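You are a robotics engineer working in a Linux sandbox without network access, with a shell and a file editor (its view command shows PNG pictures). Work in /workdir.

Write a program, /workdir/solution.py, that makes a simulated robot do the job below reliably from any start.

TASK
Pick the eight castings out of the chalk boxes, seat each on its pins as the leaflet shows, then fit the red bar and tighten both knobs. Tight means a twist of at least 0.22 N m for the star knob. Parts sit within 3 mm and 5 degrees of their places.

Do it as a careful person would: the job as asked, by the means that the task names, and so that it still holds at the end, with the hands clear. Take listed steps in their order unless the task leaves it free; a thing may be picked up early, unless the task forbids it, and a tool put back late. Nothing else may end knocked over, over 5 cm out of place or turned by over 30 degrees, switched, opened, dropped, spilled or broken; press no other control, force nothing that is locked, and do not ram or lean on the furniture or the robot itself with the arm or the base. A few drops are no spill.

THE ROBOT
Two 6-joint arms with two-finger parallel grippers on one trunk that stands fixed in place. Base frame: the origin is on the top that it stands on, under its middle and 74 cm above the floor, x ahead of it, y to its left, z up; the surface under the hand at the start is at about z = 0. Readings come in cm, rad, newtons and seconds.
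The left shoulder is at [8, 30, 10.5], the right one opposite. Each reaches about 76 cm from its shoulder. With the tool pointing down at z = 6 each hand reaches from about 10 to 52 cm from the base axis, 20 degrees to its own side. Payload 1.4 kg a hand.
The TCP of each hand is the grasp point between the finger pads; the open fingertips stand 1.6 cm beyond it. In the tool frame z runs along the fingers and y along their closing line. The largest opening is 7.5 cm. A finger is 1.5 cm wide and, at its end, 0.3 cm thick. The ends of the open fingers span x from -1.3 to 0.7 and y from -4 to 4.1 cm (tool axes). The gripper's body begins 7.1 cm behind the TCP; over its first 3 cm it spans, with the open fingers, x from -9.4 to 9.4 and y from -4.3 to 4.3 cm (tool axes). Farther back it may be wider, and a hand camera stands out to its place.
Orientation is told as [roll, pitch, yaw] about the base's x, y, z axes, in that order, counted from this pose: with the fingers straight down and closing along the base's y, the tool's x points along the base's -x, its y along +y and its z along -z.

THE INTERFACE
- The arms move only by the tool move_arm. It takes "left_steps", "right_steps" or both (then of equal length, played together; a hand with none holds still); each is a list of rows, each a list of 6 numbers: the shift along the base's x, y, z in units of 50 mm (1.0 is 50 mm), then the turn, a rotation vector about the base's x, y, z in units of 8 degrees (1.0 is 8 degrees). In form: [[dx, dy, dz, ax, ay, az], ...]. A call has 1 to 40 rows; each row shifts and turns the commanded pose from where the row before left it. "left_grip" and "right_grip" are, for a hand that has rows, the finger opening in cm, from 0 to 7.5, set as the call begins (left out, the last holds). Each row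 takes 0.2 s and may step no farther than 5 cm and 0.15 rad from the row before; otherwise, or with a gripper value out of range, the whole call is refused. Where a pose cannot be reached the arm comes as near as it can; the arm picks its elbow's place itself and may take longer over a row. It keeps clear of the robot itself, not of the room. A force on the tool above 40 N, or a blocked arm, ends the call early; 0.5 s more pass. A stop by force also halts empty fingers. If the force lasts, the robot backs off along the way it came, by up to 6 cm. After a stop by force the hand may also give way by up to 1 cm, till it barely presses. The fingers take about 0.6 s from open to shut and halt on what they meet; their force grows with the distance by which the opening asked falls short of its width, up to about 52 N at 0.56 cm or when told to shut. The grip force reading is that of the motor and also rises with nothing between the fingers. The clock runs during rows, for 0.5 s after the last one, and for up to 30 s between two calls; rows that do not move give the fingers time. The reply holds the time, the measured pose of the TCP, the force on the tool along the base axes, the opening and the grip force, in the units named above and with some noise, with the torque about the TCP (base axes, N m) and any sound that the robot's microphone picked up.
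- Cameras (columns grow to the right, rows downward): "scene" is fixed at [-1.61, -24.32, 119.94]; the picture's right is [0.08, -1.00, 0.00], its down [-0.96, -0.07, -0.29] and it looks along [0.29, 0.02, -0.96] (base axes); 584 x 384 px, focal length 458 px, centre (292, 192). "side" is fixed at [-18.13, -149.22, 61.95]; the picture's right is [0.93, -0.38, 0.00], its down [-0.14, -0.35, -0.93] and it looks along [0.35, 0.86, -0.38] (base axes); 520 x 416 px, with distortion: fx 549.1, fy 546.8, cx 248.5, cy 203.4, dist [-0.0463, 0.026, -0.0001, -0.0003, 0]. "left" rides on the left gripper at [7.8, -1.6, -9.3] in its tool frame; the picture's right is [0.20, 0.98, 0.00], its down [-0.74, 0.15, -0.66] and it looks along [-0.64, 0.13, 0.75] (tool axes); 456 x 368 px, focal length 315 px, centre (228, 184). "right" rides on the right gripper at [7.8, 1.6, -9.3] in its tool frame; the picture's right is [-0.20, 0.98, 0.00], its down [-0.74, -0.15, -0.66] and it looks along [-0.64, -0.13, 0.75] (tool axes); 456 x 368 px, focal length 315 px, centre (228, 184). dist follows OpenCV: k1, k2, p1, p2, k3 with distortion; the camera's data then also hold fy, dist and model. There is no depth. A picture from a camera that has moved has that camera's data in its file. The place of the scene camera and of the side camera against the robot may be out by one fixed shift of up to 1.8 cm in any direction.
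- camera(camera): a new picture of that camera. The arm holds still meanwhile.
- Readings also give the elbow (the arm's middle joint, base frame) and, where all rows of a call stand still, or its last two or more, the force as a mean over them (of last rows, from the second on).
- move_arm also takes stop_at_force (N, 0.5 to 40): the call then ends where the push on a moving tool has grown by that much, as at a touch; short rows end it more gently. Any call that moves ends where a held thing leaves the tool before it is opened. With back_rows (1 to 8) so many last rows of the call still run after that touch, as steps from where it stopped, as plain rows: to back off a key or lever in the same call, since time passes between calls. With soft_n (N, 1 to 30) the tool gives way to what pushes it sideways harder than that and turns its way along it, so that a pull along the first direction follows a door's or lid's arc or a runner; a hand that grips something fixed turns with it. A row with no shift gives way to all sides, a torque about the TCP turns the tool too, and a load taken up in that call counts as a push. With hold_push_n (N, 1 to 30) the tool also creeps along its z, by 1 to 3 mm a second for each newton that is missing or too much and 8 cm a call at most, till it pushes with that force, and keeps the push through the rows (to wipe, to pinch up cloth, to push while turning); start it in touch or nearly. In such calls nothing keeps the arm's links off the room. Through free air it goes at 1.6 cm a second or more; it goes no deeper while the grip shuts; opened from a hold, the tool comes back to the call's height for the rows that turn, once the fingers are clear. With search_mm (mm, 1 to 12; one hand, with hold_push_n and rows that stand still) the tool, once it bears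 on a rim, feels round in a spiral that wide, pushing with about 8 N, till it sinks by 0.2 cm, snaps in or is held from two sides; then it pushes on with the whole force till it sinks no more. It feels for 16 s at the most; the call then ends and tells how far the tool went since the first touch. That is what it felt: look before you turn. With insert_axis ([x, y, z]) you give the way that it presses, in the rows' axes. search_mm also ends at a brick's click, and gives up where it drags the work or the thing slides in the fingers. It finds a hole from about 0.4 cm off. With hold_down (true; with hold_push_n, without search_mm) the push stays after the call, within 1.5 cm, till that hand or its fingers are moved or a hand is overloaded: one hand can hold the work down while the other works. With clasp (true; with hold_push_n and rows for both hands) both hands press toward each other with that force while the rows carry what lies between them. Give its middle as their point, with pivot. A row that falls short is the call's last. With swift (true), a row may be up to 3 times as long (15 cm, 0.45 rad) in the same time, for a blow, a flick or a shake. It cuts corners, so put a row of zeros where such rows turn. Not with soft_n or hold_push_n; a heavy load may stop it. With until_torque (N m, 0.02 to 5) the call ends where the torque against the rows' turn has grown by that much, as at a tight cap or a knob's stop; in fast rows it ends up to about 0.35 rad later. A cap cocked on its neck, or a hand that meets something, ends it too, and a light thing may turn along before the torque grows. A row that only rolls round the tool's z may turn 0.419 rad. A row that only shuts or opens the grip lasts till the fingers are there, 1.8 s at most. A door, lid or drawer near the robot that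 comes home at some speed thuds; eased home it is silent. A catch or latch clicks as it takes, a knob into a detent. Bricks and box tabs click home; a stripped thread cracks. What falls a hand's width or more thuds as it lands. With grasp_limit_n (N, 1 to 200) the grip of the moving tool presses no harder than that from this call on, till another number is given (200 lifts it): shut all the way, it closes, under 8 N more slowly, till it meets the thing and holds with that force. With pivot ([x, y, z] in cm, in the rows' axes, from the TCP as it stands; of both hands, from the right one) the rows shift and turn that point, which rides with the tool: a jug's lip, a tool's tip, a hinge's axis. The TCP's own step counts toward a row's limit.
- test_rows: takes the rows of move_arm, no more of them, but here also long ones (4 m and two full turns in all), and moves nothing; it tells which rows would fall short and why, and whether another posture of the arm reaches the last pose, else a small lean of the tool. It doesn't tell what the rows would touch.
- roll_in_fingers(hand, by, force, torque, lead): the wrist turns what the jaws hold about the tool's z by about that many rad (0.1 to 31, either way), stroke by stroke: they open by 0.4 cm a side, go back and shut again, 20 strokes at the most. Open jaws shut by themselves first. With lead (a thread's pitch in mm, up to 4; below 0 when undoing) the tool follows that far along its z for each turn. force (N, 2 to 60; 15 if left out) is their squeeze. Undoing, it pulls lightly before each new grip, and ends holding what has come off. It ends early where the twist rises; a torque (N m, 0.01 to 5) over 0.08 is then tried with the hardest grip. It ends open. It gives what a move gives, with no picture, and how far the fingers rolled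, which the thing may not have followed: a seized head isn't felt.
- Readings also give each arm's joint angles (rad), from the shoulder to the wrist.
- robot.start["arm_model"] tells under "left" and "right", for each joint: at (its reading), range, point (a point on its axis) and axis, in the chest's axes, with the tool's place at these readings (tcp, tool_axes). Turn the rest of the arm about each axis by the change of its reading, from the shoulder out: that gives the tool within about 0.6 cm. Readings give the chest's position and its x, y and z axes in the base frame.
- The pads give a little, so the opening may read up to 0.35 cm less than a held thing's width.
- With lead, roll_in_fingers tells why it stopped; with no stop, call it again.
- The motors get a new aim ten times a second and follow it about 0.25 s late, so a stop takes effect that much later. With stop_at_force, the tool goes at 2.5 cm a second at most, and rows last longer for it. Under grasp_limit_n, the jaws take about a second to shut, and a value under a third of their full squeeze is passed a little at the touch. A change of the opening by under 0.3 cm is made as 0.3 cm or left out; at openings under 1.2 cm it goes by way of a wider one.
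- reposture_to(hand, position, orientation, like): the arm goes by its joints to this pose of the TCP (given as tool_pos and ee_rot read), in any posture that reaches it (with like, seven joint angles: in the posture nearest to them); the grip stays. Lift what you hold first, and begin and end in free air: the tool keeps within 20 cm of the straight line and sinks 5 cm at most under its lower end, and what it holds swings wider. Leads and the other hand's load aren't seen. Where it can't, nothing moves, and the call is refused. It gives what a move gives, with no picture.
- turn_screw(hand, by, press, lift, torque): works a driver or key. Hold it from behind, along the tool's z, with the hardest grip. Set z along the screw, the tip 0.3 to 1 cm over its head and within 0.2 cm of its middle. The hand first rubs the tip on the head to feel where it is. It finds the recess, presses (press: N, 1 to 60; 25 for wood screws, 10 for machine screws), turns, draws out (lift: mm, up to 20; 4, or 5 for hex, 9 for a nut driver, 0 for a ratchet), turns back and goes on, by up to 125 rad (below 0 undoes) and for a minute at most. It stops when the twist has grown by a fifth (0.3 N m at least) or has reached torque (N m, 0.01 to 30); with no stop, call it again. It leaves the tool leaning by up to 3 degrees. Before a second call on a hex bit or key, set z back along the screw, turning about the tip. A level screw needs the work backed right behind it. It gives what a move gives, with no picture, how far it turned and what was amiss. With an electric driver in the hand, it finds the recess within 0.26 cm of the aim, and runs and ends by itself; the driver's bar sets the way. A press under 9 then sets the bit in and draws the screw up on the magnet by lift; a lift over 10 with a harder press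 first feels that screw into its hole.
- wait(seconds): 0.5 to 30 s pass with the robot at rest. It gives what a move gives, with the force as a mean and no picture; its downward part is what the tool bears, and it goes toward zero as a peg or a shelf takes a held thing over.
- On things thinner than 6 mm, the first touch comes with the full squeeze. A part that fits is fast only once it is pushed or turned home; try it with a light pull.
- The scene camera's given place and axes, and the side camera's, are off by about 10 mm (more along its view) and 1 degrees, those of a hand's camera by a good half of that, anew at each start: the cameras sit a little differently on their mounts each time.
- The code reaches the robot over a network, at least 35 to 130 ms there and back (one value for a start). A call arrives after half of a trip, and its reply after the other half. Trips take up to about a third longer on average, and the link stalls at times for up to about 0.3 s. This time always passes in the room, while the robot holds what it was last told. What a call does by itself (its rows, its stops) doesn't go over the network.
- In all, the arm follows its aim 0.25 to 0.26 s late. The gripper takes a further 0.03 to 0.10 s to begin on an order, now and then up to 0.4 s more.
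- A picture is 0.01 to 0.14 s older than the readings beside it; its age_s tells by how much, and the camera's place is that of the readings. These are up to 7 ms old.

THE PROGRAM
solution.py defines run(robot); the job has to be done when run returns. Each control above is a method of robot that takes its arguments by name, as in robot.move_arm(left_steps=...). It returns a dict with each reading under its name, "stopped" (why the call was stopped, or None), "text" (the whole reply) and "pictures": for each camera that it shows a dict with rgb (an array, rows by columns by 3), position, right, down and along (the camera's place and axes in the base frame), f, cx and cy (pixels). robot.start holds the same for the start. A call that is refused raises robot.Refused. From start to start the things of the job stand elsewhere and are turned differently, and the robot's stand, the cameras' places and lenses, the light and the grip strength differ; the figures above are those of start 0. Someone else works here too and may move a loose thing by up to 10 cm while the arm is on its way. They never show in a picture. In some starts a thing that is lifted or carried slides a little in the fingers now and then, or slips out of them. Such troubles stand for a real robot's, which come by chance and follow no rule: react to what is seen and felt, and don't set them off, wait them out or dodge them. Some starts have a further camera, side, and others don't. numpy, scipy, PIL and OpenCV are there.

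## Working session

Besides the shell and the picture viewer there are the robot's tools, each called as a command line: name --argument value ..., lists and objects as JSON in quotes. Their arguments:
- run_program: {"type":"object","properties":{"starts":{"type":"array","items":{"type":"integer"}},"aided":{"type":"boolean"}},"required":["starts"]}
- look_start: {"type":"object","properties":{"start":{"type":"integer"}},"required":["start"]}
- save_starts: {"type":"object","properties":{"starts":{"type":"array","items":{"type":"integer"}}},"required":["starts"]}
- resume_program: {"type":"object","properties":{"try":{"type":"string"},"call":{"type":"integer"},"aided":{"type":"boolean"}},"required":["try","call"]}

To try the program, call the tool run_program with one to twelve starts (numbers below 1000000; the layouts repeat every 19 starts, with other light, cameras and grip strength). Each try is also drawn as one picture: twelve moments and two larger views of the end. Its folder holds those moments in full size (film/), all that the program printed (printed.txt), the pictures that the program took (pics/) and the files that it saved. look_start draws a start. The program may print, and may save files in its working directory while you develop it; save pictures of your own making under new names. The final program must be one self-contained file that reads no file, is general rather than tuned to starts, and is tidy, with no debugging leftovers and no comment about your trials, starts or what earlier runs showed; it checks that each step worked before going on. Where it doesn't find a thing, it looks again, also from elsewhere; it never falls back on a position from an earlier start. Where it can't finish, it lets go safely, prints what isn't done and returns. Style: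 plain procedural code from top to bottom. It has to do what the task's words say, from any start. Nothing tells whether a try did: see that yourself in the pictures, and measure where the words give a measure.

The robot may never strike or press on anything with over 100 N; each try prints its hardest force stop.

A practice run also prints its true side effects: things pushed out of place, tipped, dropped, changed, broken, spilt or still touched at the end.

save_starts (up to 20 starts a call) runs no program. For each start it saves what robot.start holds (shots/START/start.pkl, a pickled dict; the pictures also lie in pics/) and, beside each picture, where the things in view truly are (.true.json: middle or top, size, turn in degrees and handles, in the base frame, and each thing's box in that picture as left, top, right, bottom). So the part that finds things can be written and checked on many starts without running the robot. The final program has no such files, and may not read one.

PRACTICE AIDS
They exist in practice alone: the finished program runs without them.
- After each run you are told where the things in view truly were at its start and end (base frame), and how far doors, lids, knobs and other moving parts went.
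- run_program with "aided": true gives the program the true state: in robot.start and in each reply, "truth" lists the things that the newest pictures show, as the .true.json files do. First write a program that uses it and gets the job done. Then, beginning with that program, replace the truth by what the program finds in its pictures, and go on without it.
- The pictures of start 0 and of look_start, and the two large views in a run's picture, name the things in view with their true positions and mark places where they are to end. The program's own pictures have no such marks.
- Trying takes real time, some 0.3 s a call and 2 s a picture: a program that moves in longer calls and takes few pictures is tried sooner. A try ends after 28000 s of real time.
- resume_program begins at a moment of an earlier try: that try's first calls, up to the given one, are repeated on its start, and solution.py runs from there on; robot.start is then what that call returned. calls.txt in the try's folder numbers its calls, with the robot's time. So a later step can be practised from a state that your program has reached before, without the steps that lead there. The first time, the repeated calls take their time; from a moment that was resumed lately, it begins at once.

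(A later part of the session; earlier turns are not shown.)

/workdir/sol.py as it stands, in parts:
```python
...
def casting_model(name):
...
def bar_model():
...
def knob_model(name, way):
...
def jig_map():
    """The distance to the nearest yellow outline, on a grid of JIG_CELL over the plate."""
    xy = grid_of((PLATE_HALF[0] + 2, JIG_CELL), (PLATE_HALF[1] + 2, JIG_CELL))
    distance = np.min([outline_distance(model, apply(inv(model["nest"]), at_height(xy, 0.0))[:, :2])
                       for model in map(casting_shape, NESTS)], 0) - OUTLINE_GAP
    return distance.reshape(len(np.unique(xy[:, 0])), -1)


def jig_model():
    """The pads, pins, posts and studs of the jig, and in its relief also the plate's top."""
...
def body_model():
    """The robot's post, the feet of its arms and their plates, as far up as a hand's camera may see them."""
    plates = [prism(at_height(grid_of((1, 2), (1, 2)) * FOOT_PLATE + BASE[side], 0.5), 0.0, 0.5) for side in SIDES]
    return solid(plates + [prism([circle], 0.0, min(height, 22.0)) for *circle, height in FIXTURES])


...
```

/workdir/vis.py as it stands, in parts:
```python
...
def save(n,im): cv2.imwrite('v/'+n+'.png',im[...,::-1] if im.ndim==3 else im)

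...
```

run_program --starts '[290,291,292,293,294,295,296,297,298,299,300,318]'

```text
start 290: the program ran to its end; ended at 1211 s after 552 calls; force stops 0; side effects: none; picture: runs/032_start290/film.png
truly, at the start (base frame, cm): left-hand steering arm middle [23.6, -12.0, 1.0], turned -86.0 degrees; right-hand hub carrier middle [32.5, 43.0, 1.0], turned -84.0 degrees; drop link middle [21.6, 66.5, 1.0], turned 27.0 degrees; right-hand caliper bracket middle [24.6, -3.5, 1.0], turned -85.0 degrees; left-hand caliper bracket middle [38.8, 51.1, 1.0], turned 94.0 degrees; wishbone middle [59.5, -7.3, 1.0], turned 107.0 degrees; right-hand steering arm middle [21.3, 53.5, 1.0], turned 28.0 degrees; left-hand hub carrier middle [22.3, -31.5, 1.0], turned 134.0 degrees; keeper bar middle [42.4, 12.4, 1.2], turned -90.0 degrees; star knob middle [12.5, 40.2, 1.4], turned -178.0 degrees; star knob middle [38.0, -19.4, 1.4], turned -25.0 degrees; tape measure middle [63.5, -36.0, 3.3], turned -60.0 degrees
truly, at the end (base frame, cm): left-hand steering arm middle [32.7, 30.8, 2.8], turned -91.0 degrees; right-hand hub carrier middle [32.6, 23.6, 2.8], turned -90.0 degrees; drop link middle [32.7, 16.4, 2.8], turned -90.0 degrees; right-hand caliper bracket middle [32.7, 9.2, 2.8], turned -90.0 degrees; left-hand caliper bracket middle [21.2, 30.8, 2.8], turned 90.0 degrees; wishbone middle [21.6, 23.6, 2.8], turned 90.0 degrees; right-hand steering arm middle [21.3, 16.4, 2.8], turned 90.0 degrees; left-hand hub carrier middle [21.4, 9.2, 2.8], turned 90.0 degrees; keeper bar middle [27.0, 19.9, 5.0], turned -90.0 degrees; star knob middle [27.0, 35.8, 6.0], turned 162.0 degrees; star knob middle [27.0, 4.2, 6.0], turned -91.0 degrees
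Done: castings seated, bar fitted, both knobs tight.

start 291: the program ran to its end; ended at 1278 s after 548 calls; force stops 0; side effects: none; picture: runs/032_start291/film.png
truly, at the start (base frame, cm): left-hand steering arm middle [41.5, -34.0, 1.0], turned 105.0 degrees; right-hand hub carrier middle [45.0, 28.2, 1.0], turned 87.0 degrees; drop link middle [9.8, 7.5, 1.0], turned -21.0 degrees; right-hand caliper bracket middle [25.3, -45.7, 1.0], turned -169.0 degrees; left-hand caliper bracket middle [32.0, 20.2, 1.0], turned 31.0 degrees; wishbone middle [22.8, -34.6, 1.0], turned -96.0 degrees; right-hand steering arm middle [23.6, 31.8, 1.0], turned 110.0 degrees; left-hand hub carrier middle [5.3, -45.7, 1.0], turned 46.0 degrees; keeper bar middle [45.6, -4.8, 1.2], turned -84.0 degrees; star knob middle [22.1, 12.6, 1.4], turned -172.0 degrees; star knob middle [44.0, -45.3, 1.4], turned -82.0 degrees; pin jig leaflet middle [60.9, -10.0, 13.3], turned -90.0 degrees; calculator middle [61.5, 46.0, 1.0], turned -102.0 degrees; tape measure middle [63.5, -66.0, 3.3], turned -60.0 degrees
truly, at the end (base frame, cm): left-hand steering arm middle [32.7, 0.8, 2.8], turned -90.0 degrees; right-hand hub carrier middle [32.6, -6.4, 2.8], turned -90.0 degrees; drop link middle [32.7, -13.6, 2.8], turned -90.0 degrees; right-hand caliper bracket middle [32.7, -20.8, 2.8], turned -90.0 degrees; left-hand caliper bracket middle [21.3, 0.8, 2.8], turned 90.0 degrees; wishbone middle [21.6, -6.4, 2.8], turned 90.0 degrees; right-hand steering arm middle [21.3, -13.6, 2.8], turned 90.0 degrees; left-hand hub carrier middle [21.4, -20.8, 2.8], turned 91.0 degrees; keeper bar middle [27.1, -9.9, 5.0], turned -90.0 degrees; star knob middle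 [27.0, 5.8, 6.0], turned 88.0 degrees; star knob middle [27.0, -25.8, 6.0], turned -16.0 degrees
Done: castings seated, bar fitted, both knobs tight.

start 292: the program ran to its end; ended at 1061 s after 451 calls; force stops 0; side effects: none; picture: runs/032_start292/film.png
truly, at the start (base frame, cm): left-hand steering arm middle [41.1, -43.8, 1.0], turned 86.0 degrees; right-hand hub carrier middle [14.1, 14.7, 1.0], turned 118.0 degrees; drop link middle [29.8, 32.1, 1.0], turned -53.0 degrees; right-hand caliper bracket middle [23.6, -15.0, 1.0], turned 78.0 degrees; left-hand caliper bracket middle [45.0, 30.5, 1.0], turned 106.0 degrees; wishbone middle [21.7, -35.4, 1.0], turned 70.0 degrees; right-hand steering arm middle [20.7, 48.6, 1.0], turned -165.0 degrees; left-hand hub carrier middle [53.2, -26.6, 1.0], turned 3.0 degrees; keeper bar middle [47.7, 1.4, 1.2], turned -89.0 degrees; star knob middle [48.5, 38.9, 1.4], turned 92.0 degrees; star knob middle [41.2, -21.0, 1.4], turned 118.0 degrees; pin jig leaflet middle [66.4, 11.3, 13.3], turned -92.0 degrees; tape measure middle [68.5, -51.0, 3.3], turned -60.0 degrees; calculator middle [66.5, 61.0, 1.0], turned -102.0 degrees
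truly, at the end (base frame, cm): left-hand steering arm middle [37.6, 15.8, 2.8], turned -90.0 degrees; right-hand hub carrier middle [5.7, 14.9, 1.0], turned 120.0 degrees; drop link middle [37.7, 1.4, 2.8], turned -90.0 degrees; right-hand caliper bracket middle [37.7, -5.8, 2.8], turned -90.0 degrees; left-hand caliper bracket middle [26.3, 15.8, 2.8], turned 90.0 degrees; wishbone middle [26.6, 8.6, 2.8], turned 90.0 degrees; right-hand steering arm middle [26.4, 1.4, 2.8], turned 90.0 degrees; left-hand hub carrier middle [26.4, -5.8, 2.8], turned 90.0 degrees; keeper bar middle [47.7, 1.4, 1.2], turned -89.0 degrees; star knob middle [48.5, 38.9, 1.4], turned 92.0 degrees; star knob middle [41.2, -21.0, 1.4], turned 118.0 degrees
Not done: far hub carrier, red bar, left knob, right knob

start 293: the program ran to its end; ended at 1337 s after 590 calls; force stops 0; side effects: none; picture: runs/032_start293/film.png
truly, at the start (base frame, cm): left-hand steering arm middle [42.6, -52.4, 1.0], turned -41.0 degrees; right-hand hub carrier middle [54.2, 23.4, 1.0], turned -24.0 degrees; drop link middle [41.9, 26.9, 1.0], turned 6.0 degrees; right-hand caliper bracket middle [14.1, -42.1, 1.0], turned 91.0 degrees; left-hand caliper bracket middle [13.9, 0.5, 1.0], turned -40.0 degrees; wishbone middle [60.4, -48.9, 1.0], turned -59.0 degrees; right-hand steering arm middle [24.2, 28.9, 1.0], turned -146.0 degrees; left-hand hub carrier middle [28.4, -49.0, 1.0], turned 50.0 degrees; keeper bar middle [49.8, -6.3, 1.2], turned 95.0 degrees; star knob middle [22.6, 10.3, 1.4], turned 77.0 degrees; star knob middle [41.6, -36.3, 1.4], turned 104.0 degrees; calculator middle [66.5, 41.0, 1.0], turned -102.0 degrees
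truly, at the end (base frame, cm): left-hand steering arm middle [37.7, -4.2, 2.8], turned -90.0 degrees; right-hand hub carrier middle [37.6, -11.4, 2.8], turned -90.0 degrees; drop link middle [37.7, -18.6, 2.8], turned -91.0 degrees; right-hand caliper bracket middle [37.7, -25.8, 2.8], turned -90.0 degrees; left-hand caliper bracket middle [26.3, -4.2, 2.8], turned 90.0 degrees; wishbone middle [26.6, -11.4, 2.8], turned 90.0 degrees; right-hand steering arm middle [26.4, -18.6, 2.8], turned 90.0 degrees; left-hand hub carrier middle [26.4, -25.8, 2.8], turned 90.0 degrees; keeper bar middle [32.0, -14.9, 5.0], turned 90.0 degrees; star knob middle [32.0, 0.8, 6.0], turned 104.0 degrees; star knob middle [32.0, -30.8, 6.0], turned 151.0 degrees
Done: castings seated, bar fitted, both knobs tight.

start 294: the program ran to its end; ended at 1324 s after 589 calls; force stops 0; side effects: none; picture: runs/032_start294/film.png
truly, at the start (base frame, cm): left-hand steering arm middle [33.6, -20.0, 1.0], turned -173.0 degrees; right-hand hub carrier middle [9.9, 51.3, 1.0], turned -91.0 degrees; drop link middle [47.4, 64.7, 1.0], turned -96.0 degrees; right-hand caliper bracket middle [15.0, -1.9, 1.0], turned 137.0 degrees; left-hand caliper bracket middle [37.3, 55.5, 1.0], turned -62.0 degrees; wishbone middle [44.9, -4.0, 1.0], turned 43.0 degrees; right-hand steering arm middle [14.7, 64.8, 1.0], turned 63.0 degrees; left-hand hub carrier middle [18.9, -26.9, 1.0], turned -127.0 degrees; keeper bar middle [50.4, 27.2, 1.2], turned -90.0 degrees; star knob middle [60.9, 50.9, 1.4], turned -176.0 degrees; star knob middle [29.1, -9.4, 1.4], turned -42.0 degrees; tape measure middle [68.5, -31.0, 3.3], turned -60.0 degrees
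truly, at the end (base frame, cm): left-hand steering arm middle [37.7, 35.8, 2.8], turned -90.0 degrees; right-hand hub carrier middle [37.6, 28.5, 2.8], turned -91.0 degrees; drop link middle [37.7, 21.4, 2.8], turned -90.0 degrees; right-hand caliper bracket middle [37.7, 14.2, 2.8], turned -90.0 degrees; left-hand caliper bracket middle [26.3, 35.8, 2.8], turned 90.0 degrees; wishbone middle [26.7, 28.6, 2.8], turned 90.0 degrees; right-hand steering arm middle [26.3, 21.4, 2.8], turned 90.0 degrees; left-hand hub carrier middle [26.4, 14.2, 2.8], turned 90.0 degrees; keeper bar middle [32.0, 25.0, 5.0], turned -90.0 degrees; star knob middle [32.0, 40.8, 6.0], turned -136.0 degrees; star knob middle [32.0, 9.2, 6.0], turned 44.0 degrees
Done: castings seated, bar fitted, both knobs tight.

start 295: the program ran to its end; ended at 1283 s after 593 calls; force stops 0; side effects: none; picture: runs/032_start295/film.png
truly, at the start (base frame, cm): left-hand steering arm middle [46.4, -68.1, 1.0], turned 18.0 degrees; right-hand hub carrier middle [28.6, 11.3, 1.0], turned -111.0 degrees; drop link middle [16.4, 2.1, 1.0], turned 173.0 degrees; right-hand caliper bracket middle [11.0, -47.9, 1.0], turned 141.0 degrees; left-hand caliper bracket middle [27.2, -2.0, 1.0], turned 145.0 degrees; wishbone middle [30.0, -55.9, 1.0], turned -117.0 degrees; right-hand steering arm middle [38.6, 25.4, 1.0], turned -177.0 degrees; left-hand hub carrier middle [16.7, -67.1, 1.0], turned 99.0 degrees; keeper bar middle [49.8, -35.8, 1.2], turned -91.0 degrees; star knob middle [50.0, -3.4, 1.4], turned -148.0 degrees; star knob middle [24.9, -46.4, 1.4], turned -97.0 degrees; calculator middle [66.5, 31.0, 1.0], turned -102.0 degrees
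truly, at the end (base frame, cm): left-hand steering arm middle [37.7, -14.2, 2.8], turned -90.0 degrees; right-hand hub carrier middle [37.6, -21.4, 2.8], turned -90.0 degrees; drop link middle [37.7, -28.6, 2.8], turned -90.0 degrees; right-hand caliper bracket middle [37.7, -35.8, 2.8], turned -90.0 degrees; left-hand caliper bracket middle [26.3, -14.2, 2.8], turned 90.0 degrees; wishbone middle [26.6, -21.4, 2.8], turned 90.0 degrees; right-hand steering arm middle [26.3, -28.6, 2.8], turned 90.0 degrees; left-hand hub carrier middle [26.4, -35.8, 2.8], turned 90.0 degrees; keeper bar middle [32.1, -25.0, 5.0], turned 90.0 degrees; star knob middle [32.0, -9.2, 6.0], turned -164.0 degrees; star knob middle [32.0, -40.8, 6.0], turned -163.0 degrees
Done: castings seated, bar fitted, both knobs tight.

start 296: the program did not end by itself; ended at 0 s after 0 calls; force stops 0; side effects: none; picture: runs/032_start296/film.png
truly, at the start (base frame, cm): left-hand steering arm middle [42.6, -30.1, 1.0], turned -19.0 degrees; right-hand hub carrier middle [23.5, 45.2, 1.0], turned -14.0 degrees; drop link middle [15.0, 59.6, 1.0], turned 142.0 degrees; right-hand caliper bracket middle [8.6, -13.8, 1.0], turned 58.0 degrees; left-hand caliper bracket middle [48.9, 47.8, 1.0], turned -40.0 degrees; wishbone middle [28.5, -14.2, 1.0], turned -159.0 degrees; right-hand steering arm middle [2.5, 49.2, 1.0], turned 121.0 degrees; left-hand hub carrier middle [24.4, -35.7, 1.0], turned -52.0 degrees; keeper bar middle [45.2, 15.9, 1.2], turned -97.0 degrees; star knob middle [35.3, 51.6, 1.4], turned 114.0 degrees; star knob middle [53.9, -16.4, 1.4], turned -138.0 degrees; pin jig leaflet middle [61.4, 17.1, 13.3], turned -90.0 degrees; tape measure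 middle [63.5, -41.0, 3.3], turned -60.0 degrees
truly, at the end (base frame, cm): left-hand steering arm middle [42.6, -30.1, 1.0], turned -19.0 degrees; right-hand hub carrier middle [23.5, 45.2, 1.0], turned -14.0 degrees; drop link middle [15.0, 59.6, 1.0], turned 142.0 degrees; right-hand caliper bracket middle [8.6, -13.8, 1.0], turned 58.0 degrees; left-hand caliper bracket middle [48.9, 47.8, 1.0], turned -40.0 degrees; wishbone middle [28.5, -14.2, 1.0], turned -159.0 degrees; right-hand steering arm middle [2.5, 49.2, 1.0], turned 121.0 degrees; left-hand hub carrier middle [24.4, -35.7, 1.0], turned -52.0 degrees; keeper bar middle [45.2, 15.9, 1.2], turned -97.0 degrees; star knob middle [35.3, 51.6, 1.4], turned 114.0 degrees; star knob middle [53.9, -16.4, 1.4], turned -138.0 degrees; pin jig leaflet middle [61.4, 17.1, 13.3], turned -90.0 degrees; tape measure middle [63.5, -41.0, 3.3], turned -60.0 degrees

start 297: the program ran to its end; ended at 1144 s after 515 calls; force stops 0; side effects: none; picture: runs/032_start297/film.png
truly, at the start (base frame, cm): left-hand steering arm middle [49.6, -16.2, 1.0], turned -56.0 degrees; right-hand hub carrier middle [17.0, 43.7, 1.0], turned -55.0 degrees; drop link middle [23.9, 62.8, 1.0], turned -92.0 degrees; right-hand caliper bracket middle [12.6, 9.0, 1.0], turned 172.0 degrees; left-hand caliper bracket middle [40.8, 54.3, 1.0], turned -38.0 degrees; wishbone middle [50.0, -1.5, 1.0], turned 175.0 degrees; right-hand steering arm middle [6.1, 59.7, 1.0], turned -163.0 degrees; left-hand hub carrier middle [16.3, -19.7, 1.0], turned -141.0 degrees; keeper bar middle [49.4, 24.0, 1.2], turned -99.0 degrees; star knob middle [55.4, 55.4, 1.4], turned 172.0 degrees; star knob middle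 [25.1, -3.6, 1.4], turned 104.0 degrees; tape measure middle [68.5, -31.0, 3.3], turned -60.0 degrees
truly, at the end (base frame, cm): left-hand steering arm middle [37.6, 35.8, 2.8], turned -90.0 degrees; right-hand hub carrier middle [37.6, 28.6, 2.8], turned -90.0 degrees; drop link middle [37.7, 21.4, 2.8], turned -90.0 degrees; right-hand caliper bracket middle [37.7, 14.2, 2.8], turned -90.0 degrees; left-hand caliper bracket middle [26.3, 35.8, 2.8], turned 90.0 degrees; wishbone middle [26.7, 28.6, 2.8], turned 90.0 degrees; right-hand steering arm middle [26.3, 21.4, 2.8], turned 90.0 degrees; left-hand hub carrier middle [26.4, 14.2, 2.8], turned 90.0 degrees; keeper bar middle [31.9, 25.1, 5.0], turned 90.0 degrees; star knob middle [32.0, 40.8, 6.0], turned 118.0 degrees; star knob middle [32.0, 9.2, 6.0], turned 61.0 degrees
Done: castings seated, bar fitted, both knobs tight.

start 298: the program ran to its end; ended at 1201 s after 519 calls; force stops 0; side effects: none; picture: runs/032_start298/film.png
truly, at the start (base frame, cm): left-hand steering arm middle [46.0, -26.4, 1.0], turned 28.0 degrees; right-hand hub carrier middle [18.9, 40.3, 1.0], turned 177.0 degrees; drop link middle [31.4, 65.1, 1.0], turned 108.0 degrees; right-hand caliper bracket middle [35.3, -8.7, 1.0], turned 2.0 degrees; left-hand caliper bracket middle [47.8, 40.9, 1.0], turned 49.0 degrees; wishbone middle [15.2, -15.8, 1.0], turned -138.0 degrees; right-hand steering arm middle [10.8, 53.9, 1.0], turned 62.0 degrees; left-hand hub carrier middle [27.2, -33.7, 1.0], turned -24.0 degrees; keeper bar middle [48.3, 14.8, 1.2], turned -91.0 degrees; star knob middle [29.1, 39.9, 1.4], turned -80.0 degrees; star knob middle [27.9, -23.5, 1.4], turned 90.0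 degrees; pin jig leaflet middle [63.8, 11.5, 13.3], turned -85.0 degrees; tape measure middle [68.5, -41.0, 3.3], turned -60.0 degrees
truly, at the end (base frame, cm): left-hand steering arm middle [37.6, 25.8, 2.8], turned -90.0 degrees; right-hand hub carrier middle [37.6, 18.6, 2.8], turned -89.0 degrees; drop link middle [37.7, 11.4, 2.8], turned -90.0 degrees; right-hand caliper bracket middle [37.7, 4.2, 2.8], turned -90.0 degrees; left-hand caliper bracket middle [26.3, 25.8, 2.8], turned 90.0 degrees; wishbone middle [26.7, 18.6, 2.8], turned 90.0 degrees; right-hand steering arm middle [26.3, 11.4, 2.8], turned 90.0 degrees; left-hand hub carrier middle [26.4, 4.2, 2.8], turned 90.0 degrees; keeper bar middle [32.1, 15.1, 5.0], turned -90.0 degrees; star knob middle [32.0, 30.8, 6.0], turned -89.0 degrees; star knob middle [32.0, -0.8, 6.0], turned 135.0 degrees
Done: castings seated, bar fitted, both knobs tight.

start 299: the program ran to its end; ended at 1297 s after 568 calls; force stops 0; side effects: none; picture: runs/032_start299/film.png
truly, at the start (base frame, cm): left-hand steering arm middle [39.2, -69.1, 1.0], turned 42.0 degrees; right-hand hub carrier middle [27.4, -4.8, 1.0], turned -85.0 degrees; drop link middle [41.2, 15.8, 1.0], turned -170.0 degrees; right-hand caliper bracket middle [16.2, -36.1, 1.0], turned 6.0 degrees; left-hand caliper bracket middle [11.4, -6.3, 1.0], turned -24.0 degrees; wishbone middle [44.2, -52.9, 1.0], turned -63.0 degrees; right-hand steering arm middle [19.8, 8.1, 1.0], turned -54.0 degrees; left-hand hub carrier middle [24.1, -60.8, 1.0], turned 83.0 degrees; keeper bar middle [49.4, -25.9, 1.2], turned -98.0 degrees; star knob middle [42.3, -0.5, 1.4], turned -8.0 degrees; star knob middle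 [27.5, -47.8, 1.4], turned 127.0 degrees; calculator middle [66.5, 31.0, 1.0], turned -102.0 degrees
truly, at the end (base frame, cm): left-hand steering arm middle [37.7, -14.2, 2.8], turned -90.0 degrees; right-hand hub carrier middle [37.6, -21.4, 2.8], turned -90.0 degrees; drop link middle [37.7, -28.6, 2.8], turned -90.0 degrees; right-hand caliper bracket middle [37.7, -35.8, 2.8], turned -90.0 degrees; left-hand caliper bracket middle [26.3, -14.2, 2.8], turned 90.0 degrees; wishbone middle [26.7, -21.4, 2.8], turned 90.0 degrees; right-hand steering arm middle [26.3, -28.6, 2.8], turned 90.0 degrees; left-hand hub carrier middle [26.4, -35.8, 2.8], turned 90.0 degrees; keeper bar middle [32.0, -25.0, 5.0], turned -90.0 degrees; star knob middle [32.0, -9.2, 6.0], turned 48.0 degrees; star knob middle [32.0, -40.8, 6.0], turned 121.0 degrees; hub nut middle [25.0, 94.5, 0.7], turned -80.0 degrees
Done: castings seated, bar fitted, both knobs tight.

start 300: the program ran to its end; ended at 1573 s after 745 calls; force stops 0; side effects: none; picture: runs/032_start300/film.png
truly, at the start (base frame, cm): left-hand steering arm middle [41.1, -33.1, 1.0], turned 175.0 degrees; right-hand hub carrier middle [13.6, 14.5, 1.0], turned 129.0 degrees; drop link middle [56.2, 28.3, 1.0], turned -74.0 degrees; right-hand caliper bracket middle [21.4, -31.4, 1.0], turned 100.0 degrees; left-hand caliper bracket middle [40.8, 23.7, 1.0], turned 48.0 degrees; wishbone middle [25.0, -47.3, 1.0], turned 99.0 degrees; right-hand steering arm middle [27.7, 26.1, 1.0], turned -37.0 degrees; left-hand hub carrier middle [53.4, -47.8, 1.0], turned -72.0 degrees; keeper bar middle [50.2, -8.3, 1.2], turned 88.0 degrees; star knob middle [41.3, 14.3, 1.4], turned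 39.0 degrees; star knob middle [62.5, -33.8, 1.4], turned 11.0 degrees; calculator middle [66.5, 51.0, 1.0], turned -102.0 degrees; pin jig leaflet middle [65.6, -8.0, 13.3], turned -88.0 degrees
truly, at the end (base frame, cm): left-hand steering arm middle [37.6, 5.8, 2.8], turned -90.0 degrees; right-hand hub carrier middle [37.6, -1.4, 2.8], turned -90.0 degrees; drop link middle [37.7, -8.6, 2.8], turned -90.0 degrees; right-hand caliper bracket middle [37.7, -15.8, 2.8], turned -90.0 degrees; left-hand caliper bracket middle [26.3, 5.8, 2.8], turned 90.0 degrees; wishbone middle [26.6, -1.4, 2.8], turned 90.0 degrees; right-hand steering arm middle [26.3, -8.6, 2.8], turned 90.0 degrees; left-hand hub carrier middle [26.4, -15.8, 2.8], turned 90.0 degrees; keeper bar middle [32.1, -4.9, 5.0], turned 90.0 degrees; star knob middle [32.0, 10.8, 6.0], turned 45.0 degrees; star knob middle [32.0, -20.8, 6.0], turned -75.0 degrees
Done: castings seated, bar fitted, both knobs tight.

start 318: the program ran to its end; ended at 975 s after 425 calls; force stops 0; side effects: none; picture: runs/032_start318/film.png
truly, at the start (base frame, cm): left-hand steering arm middle [39.2, -69.1, 1.0], turned 42.0 degrees; right-hand hub carrier middle [27.4, -4.8, 1.0], turned -85.0 degrees; drop link middle [41.2, 15.8, 1.0], turned -170.0 degrees; right-hand caliper bracket middle [16.2, -36.1, 1.0], turned 6.0 degrees; left-hand caliper bracket middle [11.4, -6.3, 1.0], turned -24.0 degrees; wishbone middle [44.2, -52.9, 1.0], turned -63.0 degrees; right-hand steering arm middle [19.8, 8.1, 1.0], turned -54.0 degrees; left-hand hub carrier middle [24.1, -60.8, 1.0], turned 83.0 degrees; keeper bar middle [49.4, -25.9, 1.2], turned -98.0 degrees; star knob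 middle [42.3, -0.5, 1.4], turned -8.0 degrees; star knob middle [27.5, -47.8, 1.4], turned 127.0 degrees; calculator middle [66.5, 31.0, 1.0], turned -102.0 degrees
truly, at the end (base frame, cm): left-hand steering arm middle [37.7, -14.2, 2.8], turned -90.0 degrees; right-hand hub carrier middle [37.6, -21.4, 2.8], turned -90.0 degrees; drop link middle [37.7, -28.6, 2.8], turned -90.0 degrees; right-hand caliper bracket middle [37.7, -35.8, 2.8], turned -90.0 degrees; left-hand caliper bracket middle [26.3, -14.2, 2.8], turned 90.0 degrees; wishbone middle [44.2, -52.9, 1.0], turned -63.0 degrees; right-hand steering arm middle [26.4, -28.6, 2.8], turned 90.0 degrees; left-hand hub carrier middle [26.4, -35.8, 2.8], turned 90.0 degrees; keeper bar middle [49.4, -25.9, 1.2], turned -98.0 degrees; star knob middle [42.3, -0.5, 1.4], turned -8.0 degrees; star knob middle [27.5, -47.8, 1.4], turned 127.0 degrees
Not done: wishbone, red bar, left knob, right knob
```

```bash
cd /workdir; ls -la runs/032_start296 runs/032_start296/d; cat runs/032_start296/printed.txt | head; cat runs/032_start296/log.txt | head; free -m; echo; grep -a "hub carrier\|STOPPED\|TEXT\|END" runs/032_start292/log.txt | grep -av " match \|near hub" | cut -c1-250 | head -50
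```

```text
runs/032_start296:
total 932
drwxr-xr-x   5 agent agent   4096 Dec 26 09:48 .
drwxr-xr-x 187 agent agent   4096 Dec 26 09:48 ..
drwxr-xr-x   2 agent agent   4096 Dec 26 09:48 d
drwxr-xr-x   2 agent agent   4096 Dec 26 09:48 film
-rw-r--r--   1 agent agent 809867 Jan  1  1970 film.png
-rw-r--r--   1 agent agent      0 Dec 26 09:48 log.txt
drwxr-xr-x   2 agent agent   4096 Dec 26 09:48 pics
-rw-r--r--   1 agent agent      0 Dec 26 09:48 printed.txt
-rw-r--r--   1 agent agent 121680 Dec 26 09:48 solution.py

runs/032_start296/d:
total 8
drwxr-xr-x 2 agent agent 4096 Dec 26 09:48 .
drwxr-xr-x 5 agent agent 4096 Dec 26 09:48 ..
               total        used        free      shared  buff/cache   available
Mem:            3984         414        2840          13        1006        3570
Swap:              0           0           0

  68  198.2 CHECKPOINT install far hub carrier False
  68  198.2 find  far hub carrier
  68  198.2   plan far hub carrier <14.78 15.10 0.00 yaw -152.0 tilt 0.0> {side=left grip=6 spot=None turn=0.00 spare=2.00} lean 24 cost 0.8
  71  208.7   recognise   far hub carrier [14.78 15.1   1.5 ] 12
  71  208.7 plan far hub carrier <15.20 14.99 0.08 yaw -153.9 tilt 0.0> {side=left grip=5 spot=None turn=0.00 spare=2.00} lean 16 cost 0.2
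  71  208.7 pick  left far hub carrier 5 2.00
  74  213.8 note_setback  far hub carrier {side=left grip=5 spot=None turn=0.00 spare=2.00}
  74  213.8 find  far hub carrier
  74  213.8   plan far hub carrier <15.20 14.99 0.08 yaw -153.9 tilt 0.0> {side=left grip=104 spot=None turn=0.00 spare=2.00} lean 8 cost 1.0
  76  216.8   recognise   far hub carrier [15.2  14.99  1.58] 12
  80  229.9   recognise   far hub carrier [15.2  14.99  1.58] 17
  81  229.9 plan far hub carrier <6.76 15.29 0.19 yaw -151.1 tilt 0.0> {side=left grip=104 spot=None turn=0.00 spare=2.00} lean 8 cost 1.0
  81  229.9 pick  left far hub carrier 104 2.00
  83  242.6   TEXT left hand out of reach, approached as far as the arm can: row 23 (row 23: the arm would meet the robot's body; short by 0.4 cm and 0.017 rad)
  83  242.6 note_setback  far hub carrier {side=left grip=104 spot=None turn=0.00 spare=2.00}
  83  242.6 find  far hub carrier
  83  242.6   plan far hub carrier <6.76 15.29 0.19 yaw -151.1 tilt 0.0> {side=left grip=85 spot=None turn=0.00 spare=2.00} lean 16 cost 0.6
  87  248.0   recognise   far hub carrier [ 6.76 15.29  1.69] 12
  88  248.0 plan far hub carrier <7.06 15.21 0.12 yaw -151.7 tilt 0.0> {side=left grip=85 spot=None turn=0.00 spare=2.00} lean 16 cost 0.6
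  88  248.0 pick  left far hub carrier 85 2.00
  89  251.8   TEXT left hand out of reach, approached as far as the arm can: row 8 (row 8: the arm would meet the robot's body; short by 0.9 cm and 0.052 rad)
  89  251.8 note_setback  far hub carrier {side=left grip=85 spot=None turn=0.00 spare=2.00}
  89  251.8 find  far hub carrier
  89  251.8   plan far hub carrier <7.06 15.21 0.12 yaw -151.7 tilt 0.0> {side=left grip=3 spot=None turn=0.00 spare=2.00} lean 0 cost 0.1
  93  256.2   recognise   far hub carrier [ 7.06 15.21  1.62] 12
  94  256.2 plan far hub carrier <6.93 15.22 0.08 yaw -151.6 tilt 0.0> {side=left grip=55 spot=<16.00 -3.00 0.00 yaw 105.0 tilt 0.0> turn=0.00 spare=2.00} lean 16 cost 0.2
  94  256.2 pick  left far hub carrier 55 2.00
  95  263.6   TEXT left hand out of reach, approached as far as the arm can: row 26 (row 26: the arm would meet the robot's body; short by 0.3 cm and 0.087 rad)
  95  263.6 note_setback  far hub carrier {side=left grip=55 spot=<16.00 -3.00 0.00 yaw 105.0 tilt 0.0> turn=0.00 spare=2.00}
  95  263.6 find  far hub carrier
  95  263.6   plan far hub carrier <6.93 15.22 0.08 yaw -151.6 tilt 0.0> {side=left grip=3 spot=None turn=0.00 spare=2.00} lean 0 cost 0.1
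  99  271.7   recognise   far hub carrier [ 6.93 15.22  1.58] 12
 100  271.7 plan far hub carrier <7.02 15.33 0.06 yaw -151.7 tilt 0.0> {side=left grip=131 spot=<22.00 33.00 0.00 yaw -45.0 tilt 0.0> turn=0.00 spare=2.00} lean -16 cost 2.2
 100  271.7 pick  left far hub carrier 131 2.00
 101  281.7   TEXT left hand out of reach, approached as far as the arm can: row 38 (row 38: the arm would meet the robot's body; short by 0.3 cm and 0.017 rad)
 101  281.7 note_setback  far hub carrier {side=left grip=131 spot=<22.00 33.00 0.00 yaw -45.0 tilt 0.0> turn=0.00 spare=2.00}
 101  281.7 find  far hub carrier
 101  281.7   plan far hub carrier <7.02 15.33 0.06 yaw -151.7 tilt 0.0> {side=left grip=3 spot=None turn=0.00 spare=2.00} lean 0 cost 0.1
 105  291.1   recognise   far hub carrier [ 7.02 15.33  1.56] 12
 106  291.1 plan far hub carrier <7.09 15.30 0.05 yaw -151.8 tilt 0.0> {side=right grip=93 spot=<25.00 -27.00 0.00 yaw -45.0 tilt 0.0> turn=0.00 spare=2.00} lean 0 cost 0.5
 106  291.1 pick  right far hub carrier 93 2.00
 108  305.3   TEXT right hand out of reach, approached as far as the arm can: row 27 (row 27: the arm would meet the robot's body; short by 1.4 cm and 0.017 rad)
 108  305.3 note_setback  far hub carrier {side=right grip=93 spot=<25.00 -27.00 0.00 yaw -45.0 tilt 0.0> turn=0.00 spare=2.00}
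 108  305.3 find  far hub carrier
 108  305.3   plan far hub carrier <7.09 15.30 0.05 yaw -151.8 tilt 0.0> {side=left grip=3 spot=None turn=0.00 spare=2.00} lean 0 cost 0.1
 113  319.6   recognise   far hub carrier [ 7.09 15.3   1.55] 12
 114  319.6 plan far hub carrier <6.94 15.33 0.04 yaw -151.8 tilt 0.0> {side=left grip=3 spot=None turn=0.00 spare=2.00} lean 0 cost 0.1
 114  319.6 pick  left far hub carrier 3 2.00
 115  322.7   TEXT left hand out of reach, approached as far as the arm can: row 5 (row 5: the arm would meet the robot's body; short by 0.7 cm and 0.035 rad)
 115  322.7 note_setback  far hub carrier {side=left grip=3 spot=None turn=0.00 spare=2.00}
```

```bash
cd /workdir; grep -a "wishbone\|STOPPED\|TEXT\|END" runs/032_start318/log.txt | grep -av " match " | cut -c1-300 | head -60; for s in 290 291 293 294 295 297 298 299 300; do tail -1 runs/032_start$s/log.txt; done
```

```text
 233  489.0 CHECKPOINT install wishbone False
 233  489.0 find  wishbone
 245  527.9   recognise   wishbone [  2.  -72.    1.5] 17
 247  530.5   recognise   wishbone [ 20.  -72.    1.5] 17
 249  533.3   recognise   wishbone [ 38.  -72.    1.5] 17
 251  535.9   recognise   wishbone [ 56.  -72.    1.5] 17
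 253  540.8   recognise   wishbone [  2.  -54.    1.5] 17
 255  544.8   recognise   wishbone [ 20.  -54.    1.5] 17
 257  548.1   recognise   wishbone [ 38.  -54.    1.5] 17
 259  551.2   recognise   wishbone [ 56.  -54.    1.5] 17
 264  570.6   recognise   wishbone [  2.  -36.    1.5] 17
 267  581.7   recognise   wishbone [ 56.  -36.    1.5] 17
 271  596.2   recognise   wishbone [  2.  -18.    1.5] 17
 274  606.5   recognise   wishbone [ 56.  -18.    1.5] 17
 277  616.5   recognise   wishbone [2.  0.  1.5] 17
 279  622.0   recognise   wishbone [20.   0.   1.5] 17
 281  625.4   recognise   wishbone [38.   0.   1.5] 17
 283  628.4   recognise   wishbone [56.   0.   1.5] 17
 287  644.5   recognise   wishbone [ 2.  18.   1.5] 17
 289  648.3   recognise   wishbone [20.  18.   1.5] 17
 292  658.3   recognise   wishbone [38.  18.   1.5] 17
 294  661.3   recognise   wishbone [56.  18.   1.5] 17
 298  676.9   recognise   wishbone [ 2.  36.   1.5] 17
 300  680.5   recognise   wishbone [20.  36.   1.5] 17
 303  691.5   recognise   wishbone [38.  36.   1.5] 17
 305  694.5   recognise   wishbone [56.  36.   1.5] 17
 353  778.0 CHECKPOINT install wishbone True
 353  778.0 find  wishbone
 365  812.0   recognise   wishbone [  2.  -72.    1.5] 17
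 367  814.6   recognise   wishbone [ 20.  -72.    1.5] 17
 369  817.1   recognise   wishbone [ 38.  -72.    1.5] 17
 371  819.6   recognise   wishbone [ 56.  -72.    1.5] 17
 373  824.5   recognise   wishbone [  2.  -54.    1.5] 17
 375  828.2   recognise   wishbone [ 20.  -54.    1.5] 17
 377  831.2   recognise   wishbone [ 38.  -54.    1.5] 17
 379  834.0   recognise   wishbone [ 56.  -54.    1.5] 17
 383  852.0   recognise   wishbone [  2.  -36.    1.5] 17
 386  863.0   recognise   wishbone [ 56.  -36.    1.5] 17
 390  877.1   recognise   wishbone [  2.  -18.    1.5] 17
 393  887.3   recognise   wishbone [ 56.  -18.    1.5] 17
 396  897.0   recognise   wishbone [2.  0.  1.5] 17
 398  901.9   recognise   wishbone [20.   0.   1.5] 17
 400  904.9   recognise   wishbone [38.   0.   1.5] 17
 402  907.6   recognise   wishbone [56.   0.   1.5] 17
 406  923.5   recognise   wishbone [ 2.  18.   1.5] 17
 408  927.1   recognise   wishbone [20.  18.   1.5] 17
 411  936.9   recognise   wishbone [38.  18.   1.5] 17
 413  939.7   recognise   wishbone [56.  18.   1.5] 17
 417  954.9   recognise   wishbone [ 2.  36.   1.5] 17
 419  958.3   recognise   wishbone [20.  36.   1.5] 17
 422  969.1   recognise   wishbone [38.  36.   1.5] 17
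 424  971.9   recognise   wishbone [56.  36.   1.5] 17
 425  975.4 END real 1261 cpu 81
 552 1210.8 END real 1627 cpu 76
 548 1277.7 END real 1754 cpu 73
 590 1337.3 END real 1813 cpu 73
 589 1323.7 END real 1808 cpu 82
 593 1282.8 END real 1779 cpu 77
 515 1143.6 END real 1568 cpu 62
 519 1200.8 END real 1600 cpu 62
 568 1297.1 END real 1722 cpu 66
 744 1573.1 END real 2080 cpu 115
```

```bash
cd /workdir; cat src/40_find.py
```

```text
# ---------------------------------------------------------------- finding things in a picture

def yellow_lines(pic):
    """The pixels along the middle of thin yellow lines."""
    rgb = np.log(pic["colour"] + 30)
    yellow = cv2.GaussianBlur((rgb[..., 0] + rgb[..., 1]) / 2 - rgb[..., 2], (0, 0), 1.3)
    gy, gx = np.gradient(yellow)
    gxy, gxx = np.gradient(gx)
    gyy = np.gradient(gy, axis=0)
    curve = (gxx + gyy) / 2 - np.hypot((gxx - gyy) / 2, gxy)
    angle = 0.5 * np.arctan2(2 * gxy, gxx - gyy) + np.pi / 2
    nx, ny = np.cos(angle), np.sin(angle)
    step = -(gx * nx + gy * ny) / np.minimum(curve, -1e-6)
    around = cv2.blur(pic["shade"], (9, 9))
    line = (curve < -0.014) & (abs(step) < 0.6) & (pic["shade"] > around) & (pic["red"] < 0.25) & (pic["hidden"] == 0)
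    rows, columns = np.nonzero(line)
    return np.c_[columns + 0.5 + (step * nx)[line], rows + 0.5 + (step * ny)[line]]


def off_outline(outlines, xy):
    cells = (xy + np.add(PLATE_HALF, 2)) / JIG_CELL
    return map_coordinates(outlines, np.moveaxis(cells, -1, 0), order=1, mode="nearest")


def fit_jig(pic, outlines, prior, spread):
    """The jig's pose that lays its outlines on the picture's yellow lines, and how many points agree."""
    pixels = yellow_lines(pic)
    xy, depth = on_plane(pic, inv(prior) @ pic["pose"], pixels, 0.0)
    near = (abs(xy) < np.add(PLATE_HALF, 0.8)).all(1)
    pixels, xy, scale = pixels[near], xy[near], pic["f"] / depth[near]
    if len(pixels) < 60:
        return dict(count=0, match=0.0)
    shifts = grid_of((0.8, 0.2), (0.8, 0.2))
    score = np.exp(-(off_outline(outlines, xy[::1 + len(xy) // 400] - shifts[:, None]) / 0.25) ** 2).mean(1)

    def errors(v):
        camera = inv(prior @ twist(v * spread)) @ pic["pose"]
        return off_outline(outlines, on_plane(pic, camera, pixels, 0.0)[0]) * scale

    v = np.r_[0, 0, 0, shifts[score.argmax()], 0] / spread
    for soft in (6, 3, 1.5, 0.7):
        v, covariance = solve(errors, v, 3, soft)
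    agree = abs(errors(v)) < 0.8
    return dict(pose=prior @ twist(v * spread), covariance=covariance * np.outer(spread, spread),
                count=agree.sum(), match=agree.mean())


def search_jig(pic, outlines, guesses):
    """Like fit_jig, from the best few of many guessed poses, each of which may be off sideways by 9 cm."""
    pixels, cell, margin, found = yellow_lines(pic), 5 * JIG_CELL, 36, []
    closeness = np.exp(-(outlines[::5, ::5] / 0.3) ** 2).astype(np.float32)
    for guess in guesses:
        xy = on_plane(pic, inv(guess) @ pic["pose"], pixels, 0.0)[0]
        cells = np.rint((xy + np.add(PLATE_HALF, 2)) / cell).astype(int) + margin
        counts = np.zeros(np.add(closeness.shape, 2 * margin), np.float32)
        np.add.at(counts, tuple(cells[((cells >= 0) & (cells < counts.shape)).all(1)].T), 1)
        _, score, _, (column, row) = cv2.minMaxLoc(cv2.matchTemplate(counts, closeness, cv2.TM_CCORR))
        found.append((score, guess @ shift((row - margin) * cell, (column - margin) * cell)))
    spread = np.array([0.06] * 3 + [3.0, 3.0, 1.5])
    fits = [fit_jig(pic, outlines, pose, spread) for _, pose in sorted(found, key=lambda entry: -entry[0])[:8]]
    return max(fits, key=lambda fit: fit["count"] * fit["match"])


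def top_view(pic, channel, corner, size, cell, z):
    """A channel resampled on the plane at height z, rows along x and columns along y."""
    x, y = (corner[i] + cell * np.arange(int(size[i] / cell)) for i in (0, 1))
    points = at_height(np.stack(np.meshgrid(x, y, indexing="ij"), -1), z)
    pixels = project(pic, np.eye(4), points)
    return sample(pic[channel], pixels), in_sight(pic, pixels)


def peaks(image, floor, apart, most):
    """The highest local maxima, as (row, column)."""
    top = (image >= cv2.dilate(image, np.ones((apart, apart), np.uint8))) & (image > floor)
    return np.argwhere(top)[np.argsort(-image[top])[:most]]


def ring_response(view, visible, radius, bore, cell):
    """How much each place of a top view looks like a bright boss with a dark bore."""
    reach = int((radius + 0.45) / cell)
    r = np.hypot(*np.mgrid[-reach:reach + 1, -reach:reach + 1]) * cell
    zones = [r < bore, (r > bore + 0.08) & (r < radius - 0.05), (r > radius + 0.08) & (r < radius + 0.45)]
    hole, face, rim = (cv2.filter2D(view, -1, (zone / zone.sum()).astype(np.float32)) for zone in zones)
    quarters = []
    for way in spokes(4):
        zone = zones[1] & (np.tensordot(way, np.mgrid[-reach:reach + 1, -reach:reach + 1], 1) * cell > 0.6 * r)
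        quarters.append(cv2.filter2D(view, -1, (zone / zone.sum()).astype(np.float32)))
    return np.where(visible, np.minimum(np.min(quarters, 0) - hole, 2 * (face - rim) + 0.1), 0).astype(np.float32)


def casting_template(model, blur):
    """Points on and around a casting, with the shade expected there."""
    xy = grid_of((7.0, 0.2), (5.0, 0.2))
    outside = outline_distance(model, xy)
    r = norm(xy[:, None] - model["bosses"][:, :2], axis=2)

    def smooth(values, width):
        return cv2.GaussianBlur(values.reshape(71, -1).astype(np.float32), (0, 0), width / 0.2).ravel()

    def within(radii):
        return np.clip((radii - r).max(1) / 0.2 + 0.5, 0, 1)

    value = np.where(outside < -0.1, 0.15, -0.6 * smooth(outside < 0, 0.8))
    value += within(model["bosses"][:, 2] - 0.05) * (0.5 - value)
    value += within(model["bosses"][:, 3]) * (-0.7 - value)
    z = np.select([within(model["bosses"][:, 2] + 0.3) > 0, outside < 0], [CASTING_HEIGHT, WEB_HEIGHT], 0.7)
    return at_height(xy, z)[outside < 0.6], smooth(value, blur)[outside < 0.6]


def likeness(pic, template, poses):
    """The correlation of the picture with a template at each pose, less for what is out of sight."""
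    points, value = template
    pixels = project(pic, np.eye(4), apply_each(poses, points))
    weight = in_sight(pic, pixels).astype(np.float32)
    count = weight.sum(1, keepdims=True) + 1e-6
    seen = sample(pic["shade"], pixels)
    seen = (seen - (seen * weight).sum(1, keepdims=True) / count) * weight
    value = (value - (value * weight).sum(1, keepdims=True) / count) * weight
    spread = ((seen ** 2).sum(1) + 0.05 ** 2 * count[:, 0]) * ((value ** 2).sum(1) + 1e-6)
    return (seen * value).sum(1) / np.sqrt(spread) * np.sqrt(weight.mean(1))


def spot_castings(pic, models, corner, size, cell):
    """Likely places of these castings on the table within an area: (likeness, name, pose), best first."""
    view, visible = top_view(pic, "shade", corner, size, cell, CASTING_HEIGHT)
    rings = {(r, bore): ring_response(view, visible, r, bore, cell)
             for r, bore in {tuple(b[2:]) for model in models for b in model["bosses"]}}
    loose = {key: cv2.dilate(image, np.ones((3, 3), np.uint8)) for key, image in rings.items()}
    angles = np.arange(180) * 2 * DEG
    turns = np.array([turn(z=angle)[:2, :2] for angle in angles])
    blur = max(0.08, 0.6 * pic["pose"][2, 3] / pic["f"])
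    found = []
    for model in models:
        bosses, template, tried = model["bosses"], casting_template(model, blur), []
        for anchor in bosses[:2]:
            spots = corner + cell * peaks(rings[tuple(anchor[2:])], 0.03, int(1.2 / cell) | 1, 60)
            places = spots[:, None, None] + np.einsum("aij,bj->abi", turns, bosses[:, :2] - anchor[:2])
            for spot, place in zip(spots, places):
                cells = (place - corner)[..., ::-1] / cell + 0.5
                fit = np.mean([np.tanh(sample(loose[tuple(b[2:])], cells[None, :, i])[0] / 0.2)
                               for i, b in enumerate(bosses)], 0)
                tried += [(fit[a], flat(*spot, angles[a]) @ shift(*-anchor[:2]))
                          for a, _ in peaks(fit[:, None], 0.1, 9, 3)]
        poses = np.array([T for _, T in sorted(tried, key=lambda entry: -entry[0])[:60]]).reshape(-1, 4, 4)
        if not len(poses):
            continue
        for T in poses[np.argsort(-likeness(pic, template, poses))[:6]]:
            for step in (0.2, 0.1, 0.1):
                options = T @ np.array([flat(x * step, y * step, a * step / 4) for x, y, a in grid_of(*[(1, 1)] * 3)])
                scores = likeness(pic, template, options)
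                T = options[scores.argmax()]
            found.append((scores.max(), model["name"], T))
    return sorted(found, key=lambda entry: -entry[0])


def spot_rectangle(pic, channel, half, z):
    """The place on the table of a rectangle that stands out in this channel: (likeness, pose)."""
    view, visible = top_view(pic, channel, *TABLE, 0.5, z)
    view = np.where(visible, np.clip((view - np.median(view[visible])) / 0.3, 0, 1), 0.3).astype(np.float32)
    reach = np.ceil(np.hypot(*half) + 3)
    xy = grid_of((reach, 0.5), (reach, 0.5))
    best = (0.0, np.eye(4))
    for angle in np.arange(-90, 90, 2) * DEG:
        outside = (abs(xy @ turn(z=angle)[:2, :2]) - half).max(1).reshape(int(4 * reach + 1), -1)
        inner, rim = outside < 0, (outside > 0.5) & (outside < 3)
        response = cv2.filter2D(view, -1, (inner / inner.sum() - rim / rim.sum()).astype(np.float32))
        if response.max() > best[0]:
            cell = np.unravel_index(response.argmax(), response.shape)
            best = (response.max(), flat(*(TABLE[0] + 0.5 * np.array(cell)), angle))
    return best


def spot_knobs(pic, corner, size, cell):
    """Likely places of knobs within an area, as discs darker and less green than the table: (likeness, pose)."""
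    pic = dict(pic, knob=pic["shade"] - 3 * pic["mauve"])
    view, visible = top_view(pic, "knob", corner, size, cell, KNOB_HEIGHT - 0.5)
    if not visible.any():
        return []
    view -= np.median(view[visible])
    reach, found = int(3.6 / cell), []
    offsets = np.mgrid[-reach:reach + 1, -reach:reach + 1] * cell
    r = np.hypot(*offsets)
    inner, outer = [], []
    for way in spokes(6):
        sector = np.tensordot(way, offsets, 1) >= 0.8 * r
        for means, zone in ((inner, sector & (r < 1.5)), (outer, sector & (r > 2.6) & (r < 3.6))):
            means.append(cv2.filter2D(view, -1, (zone / zone.sum()).astype(np.float32)))
    around = np.median(outer, 0)
    contrast = np.minimum(around - np.max(inner, 0), 0.4) - (np.sort(abs(outer - around), 0)[3] + abs(around)) / 2
    visible[[0, 1, 2, -3, -2, -1]] = visible[:, [0, 1, 2, -3, -2, -1]] = False
    contrast = np.where(visible, cv2.blur(contrast, (3, 3)), 0).astype(np.float32)
    for spot in map(tuple, peaks(contrast, 0.1, int(4 / cell) | 1, 16)):
        dark = view < 0.4 * around[spot] + 0.6 * np.mean(inner, 0)[spot]
        labels = cv2.connectedComponents(dark.astype(np.uint8))[1]
        alone = (labels == labels[spot]).sum() * cell ** 2 < 25
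        found.append(((3.0 if alone else 0.8) * contrast[spot], flat(*(corner + cell * np.array(spot)), 0.0)))
    return found


def spot_leaflet(pic, jig):
    """The ends of the foot of the leaflet's stand: the near edge of the white area beyond the jig."""
    corner, cell = jig[:2, 3] + [8, -50], 0.25
    view, visible = top_view(pic, "shade", corner, (36, 100), cell, 0.0)
    table = np.median(top_view(pic, "shade", corner - [25, 0], (25, 100), 1.0, 0.0)[0])
    white = cv2.morphologyEx((visible & (view > table + 0.25)).astype(np.uint8), cv2.MORPH_CLOSE, np.ones((5, 5)))
    count, labels, stats, _ = cv2.connectedComponentsWithStats(white)
    if count < 2 or stats[1:, cv2.CC_STAT_AREA].max() * cell ** 2 < 100:
        return None
    area = labels == 1 + stats[1:, cv2.CC_STAT_AREA].argmax()
    columns = np.flatnonzero(area.any(0))
    front = corner + cell * np.c_[area.argmax(0)[columns], columns]
    lines = [(slope, x) for slope in np.arange(-0.5, 0.5, 0.01) for x in front[::8] @ [1, -slope]]
    on_line = max((abs(front @ [1, -slope] - x) < 0.5 for slope, x in lines), key=np.sum)
    return front[on_line][[0, -1]]
```

```bash
cd /workdir; cat > t_318.py <<'E'
import sol,t7,pickle,glob,json
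from sol import *
import vis
def load(d,n):
    p=pickle.load(open(d+'/d/%03d.pkl'%n,'rb')); return p
d='runs/032_start318'
p=load(d,75); print(p.keys())
for l in open(d+'/log.txt'):
    if 'scene #' in l: print(l.strip())
ims=[cv2.resize(load(d,n)['rgb'],(456,368)) for n in (74,75,76)]
sc=[int(l.split('#')[1]) for l in open(d+'/log.txt') if 'scene #' in l]
s=load(d,sc[0]); 
vis.save('m',np.vstack([np.hstack(ims),cv2.resize(s['rgb'],(1368,900),interpolation=cv2.INTER_CUBIC)]))
E
python t_318.py; /usr/bin/time -v python -c "
import sol,pickle,resource
def m(t): print(t,resource.getrusage(0).ru_maxrss//1024)
m('import')
ms=[]
for n in sol.NESTS: ms.append(sol.casting_model(n))
m('castings'); sol.bar_model(); m('bar'); sol.knob_model('left knob',1); m('knob'); sol.jig_map(); m('jigmap'); sol.jig_model(); m('jig'); sol.body_model(); m('body')
" 2>&1 | grep -v "^\s"
```

```text
dict_keys(['position', 'right', 'down', 'along', 'f', 'cx', 'cy', 'age_s', 'rgb', 'given', 'pose', 'mauve', 'side', 'q', 'gap', 'tool', 'n', 'belief', 'mount', 'places', 'call'])
5   17.0 scene #1
26  105.5 scene #11
67  180.6 scene #22
108  251.5 scene #33
152  335.2 scene #44
196  418.0 scene #55
236  500.4   scene #65
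237  500.4   scene #66
240  511.6   scene #67
243  521.5   scene #68
356  787.9   scene #106
357  787.9   scene #107
360  798.1   scene #108
363  807.2   scene #109
bash: line 408: /usr/bin/time: No such file or directory
```

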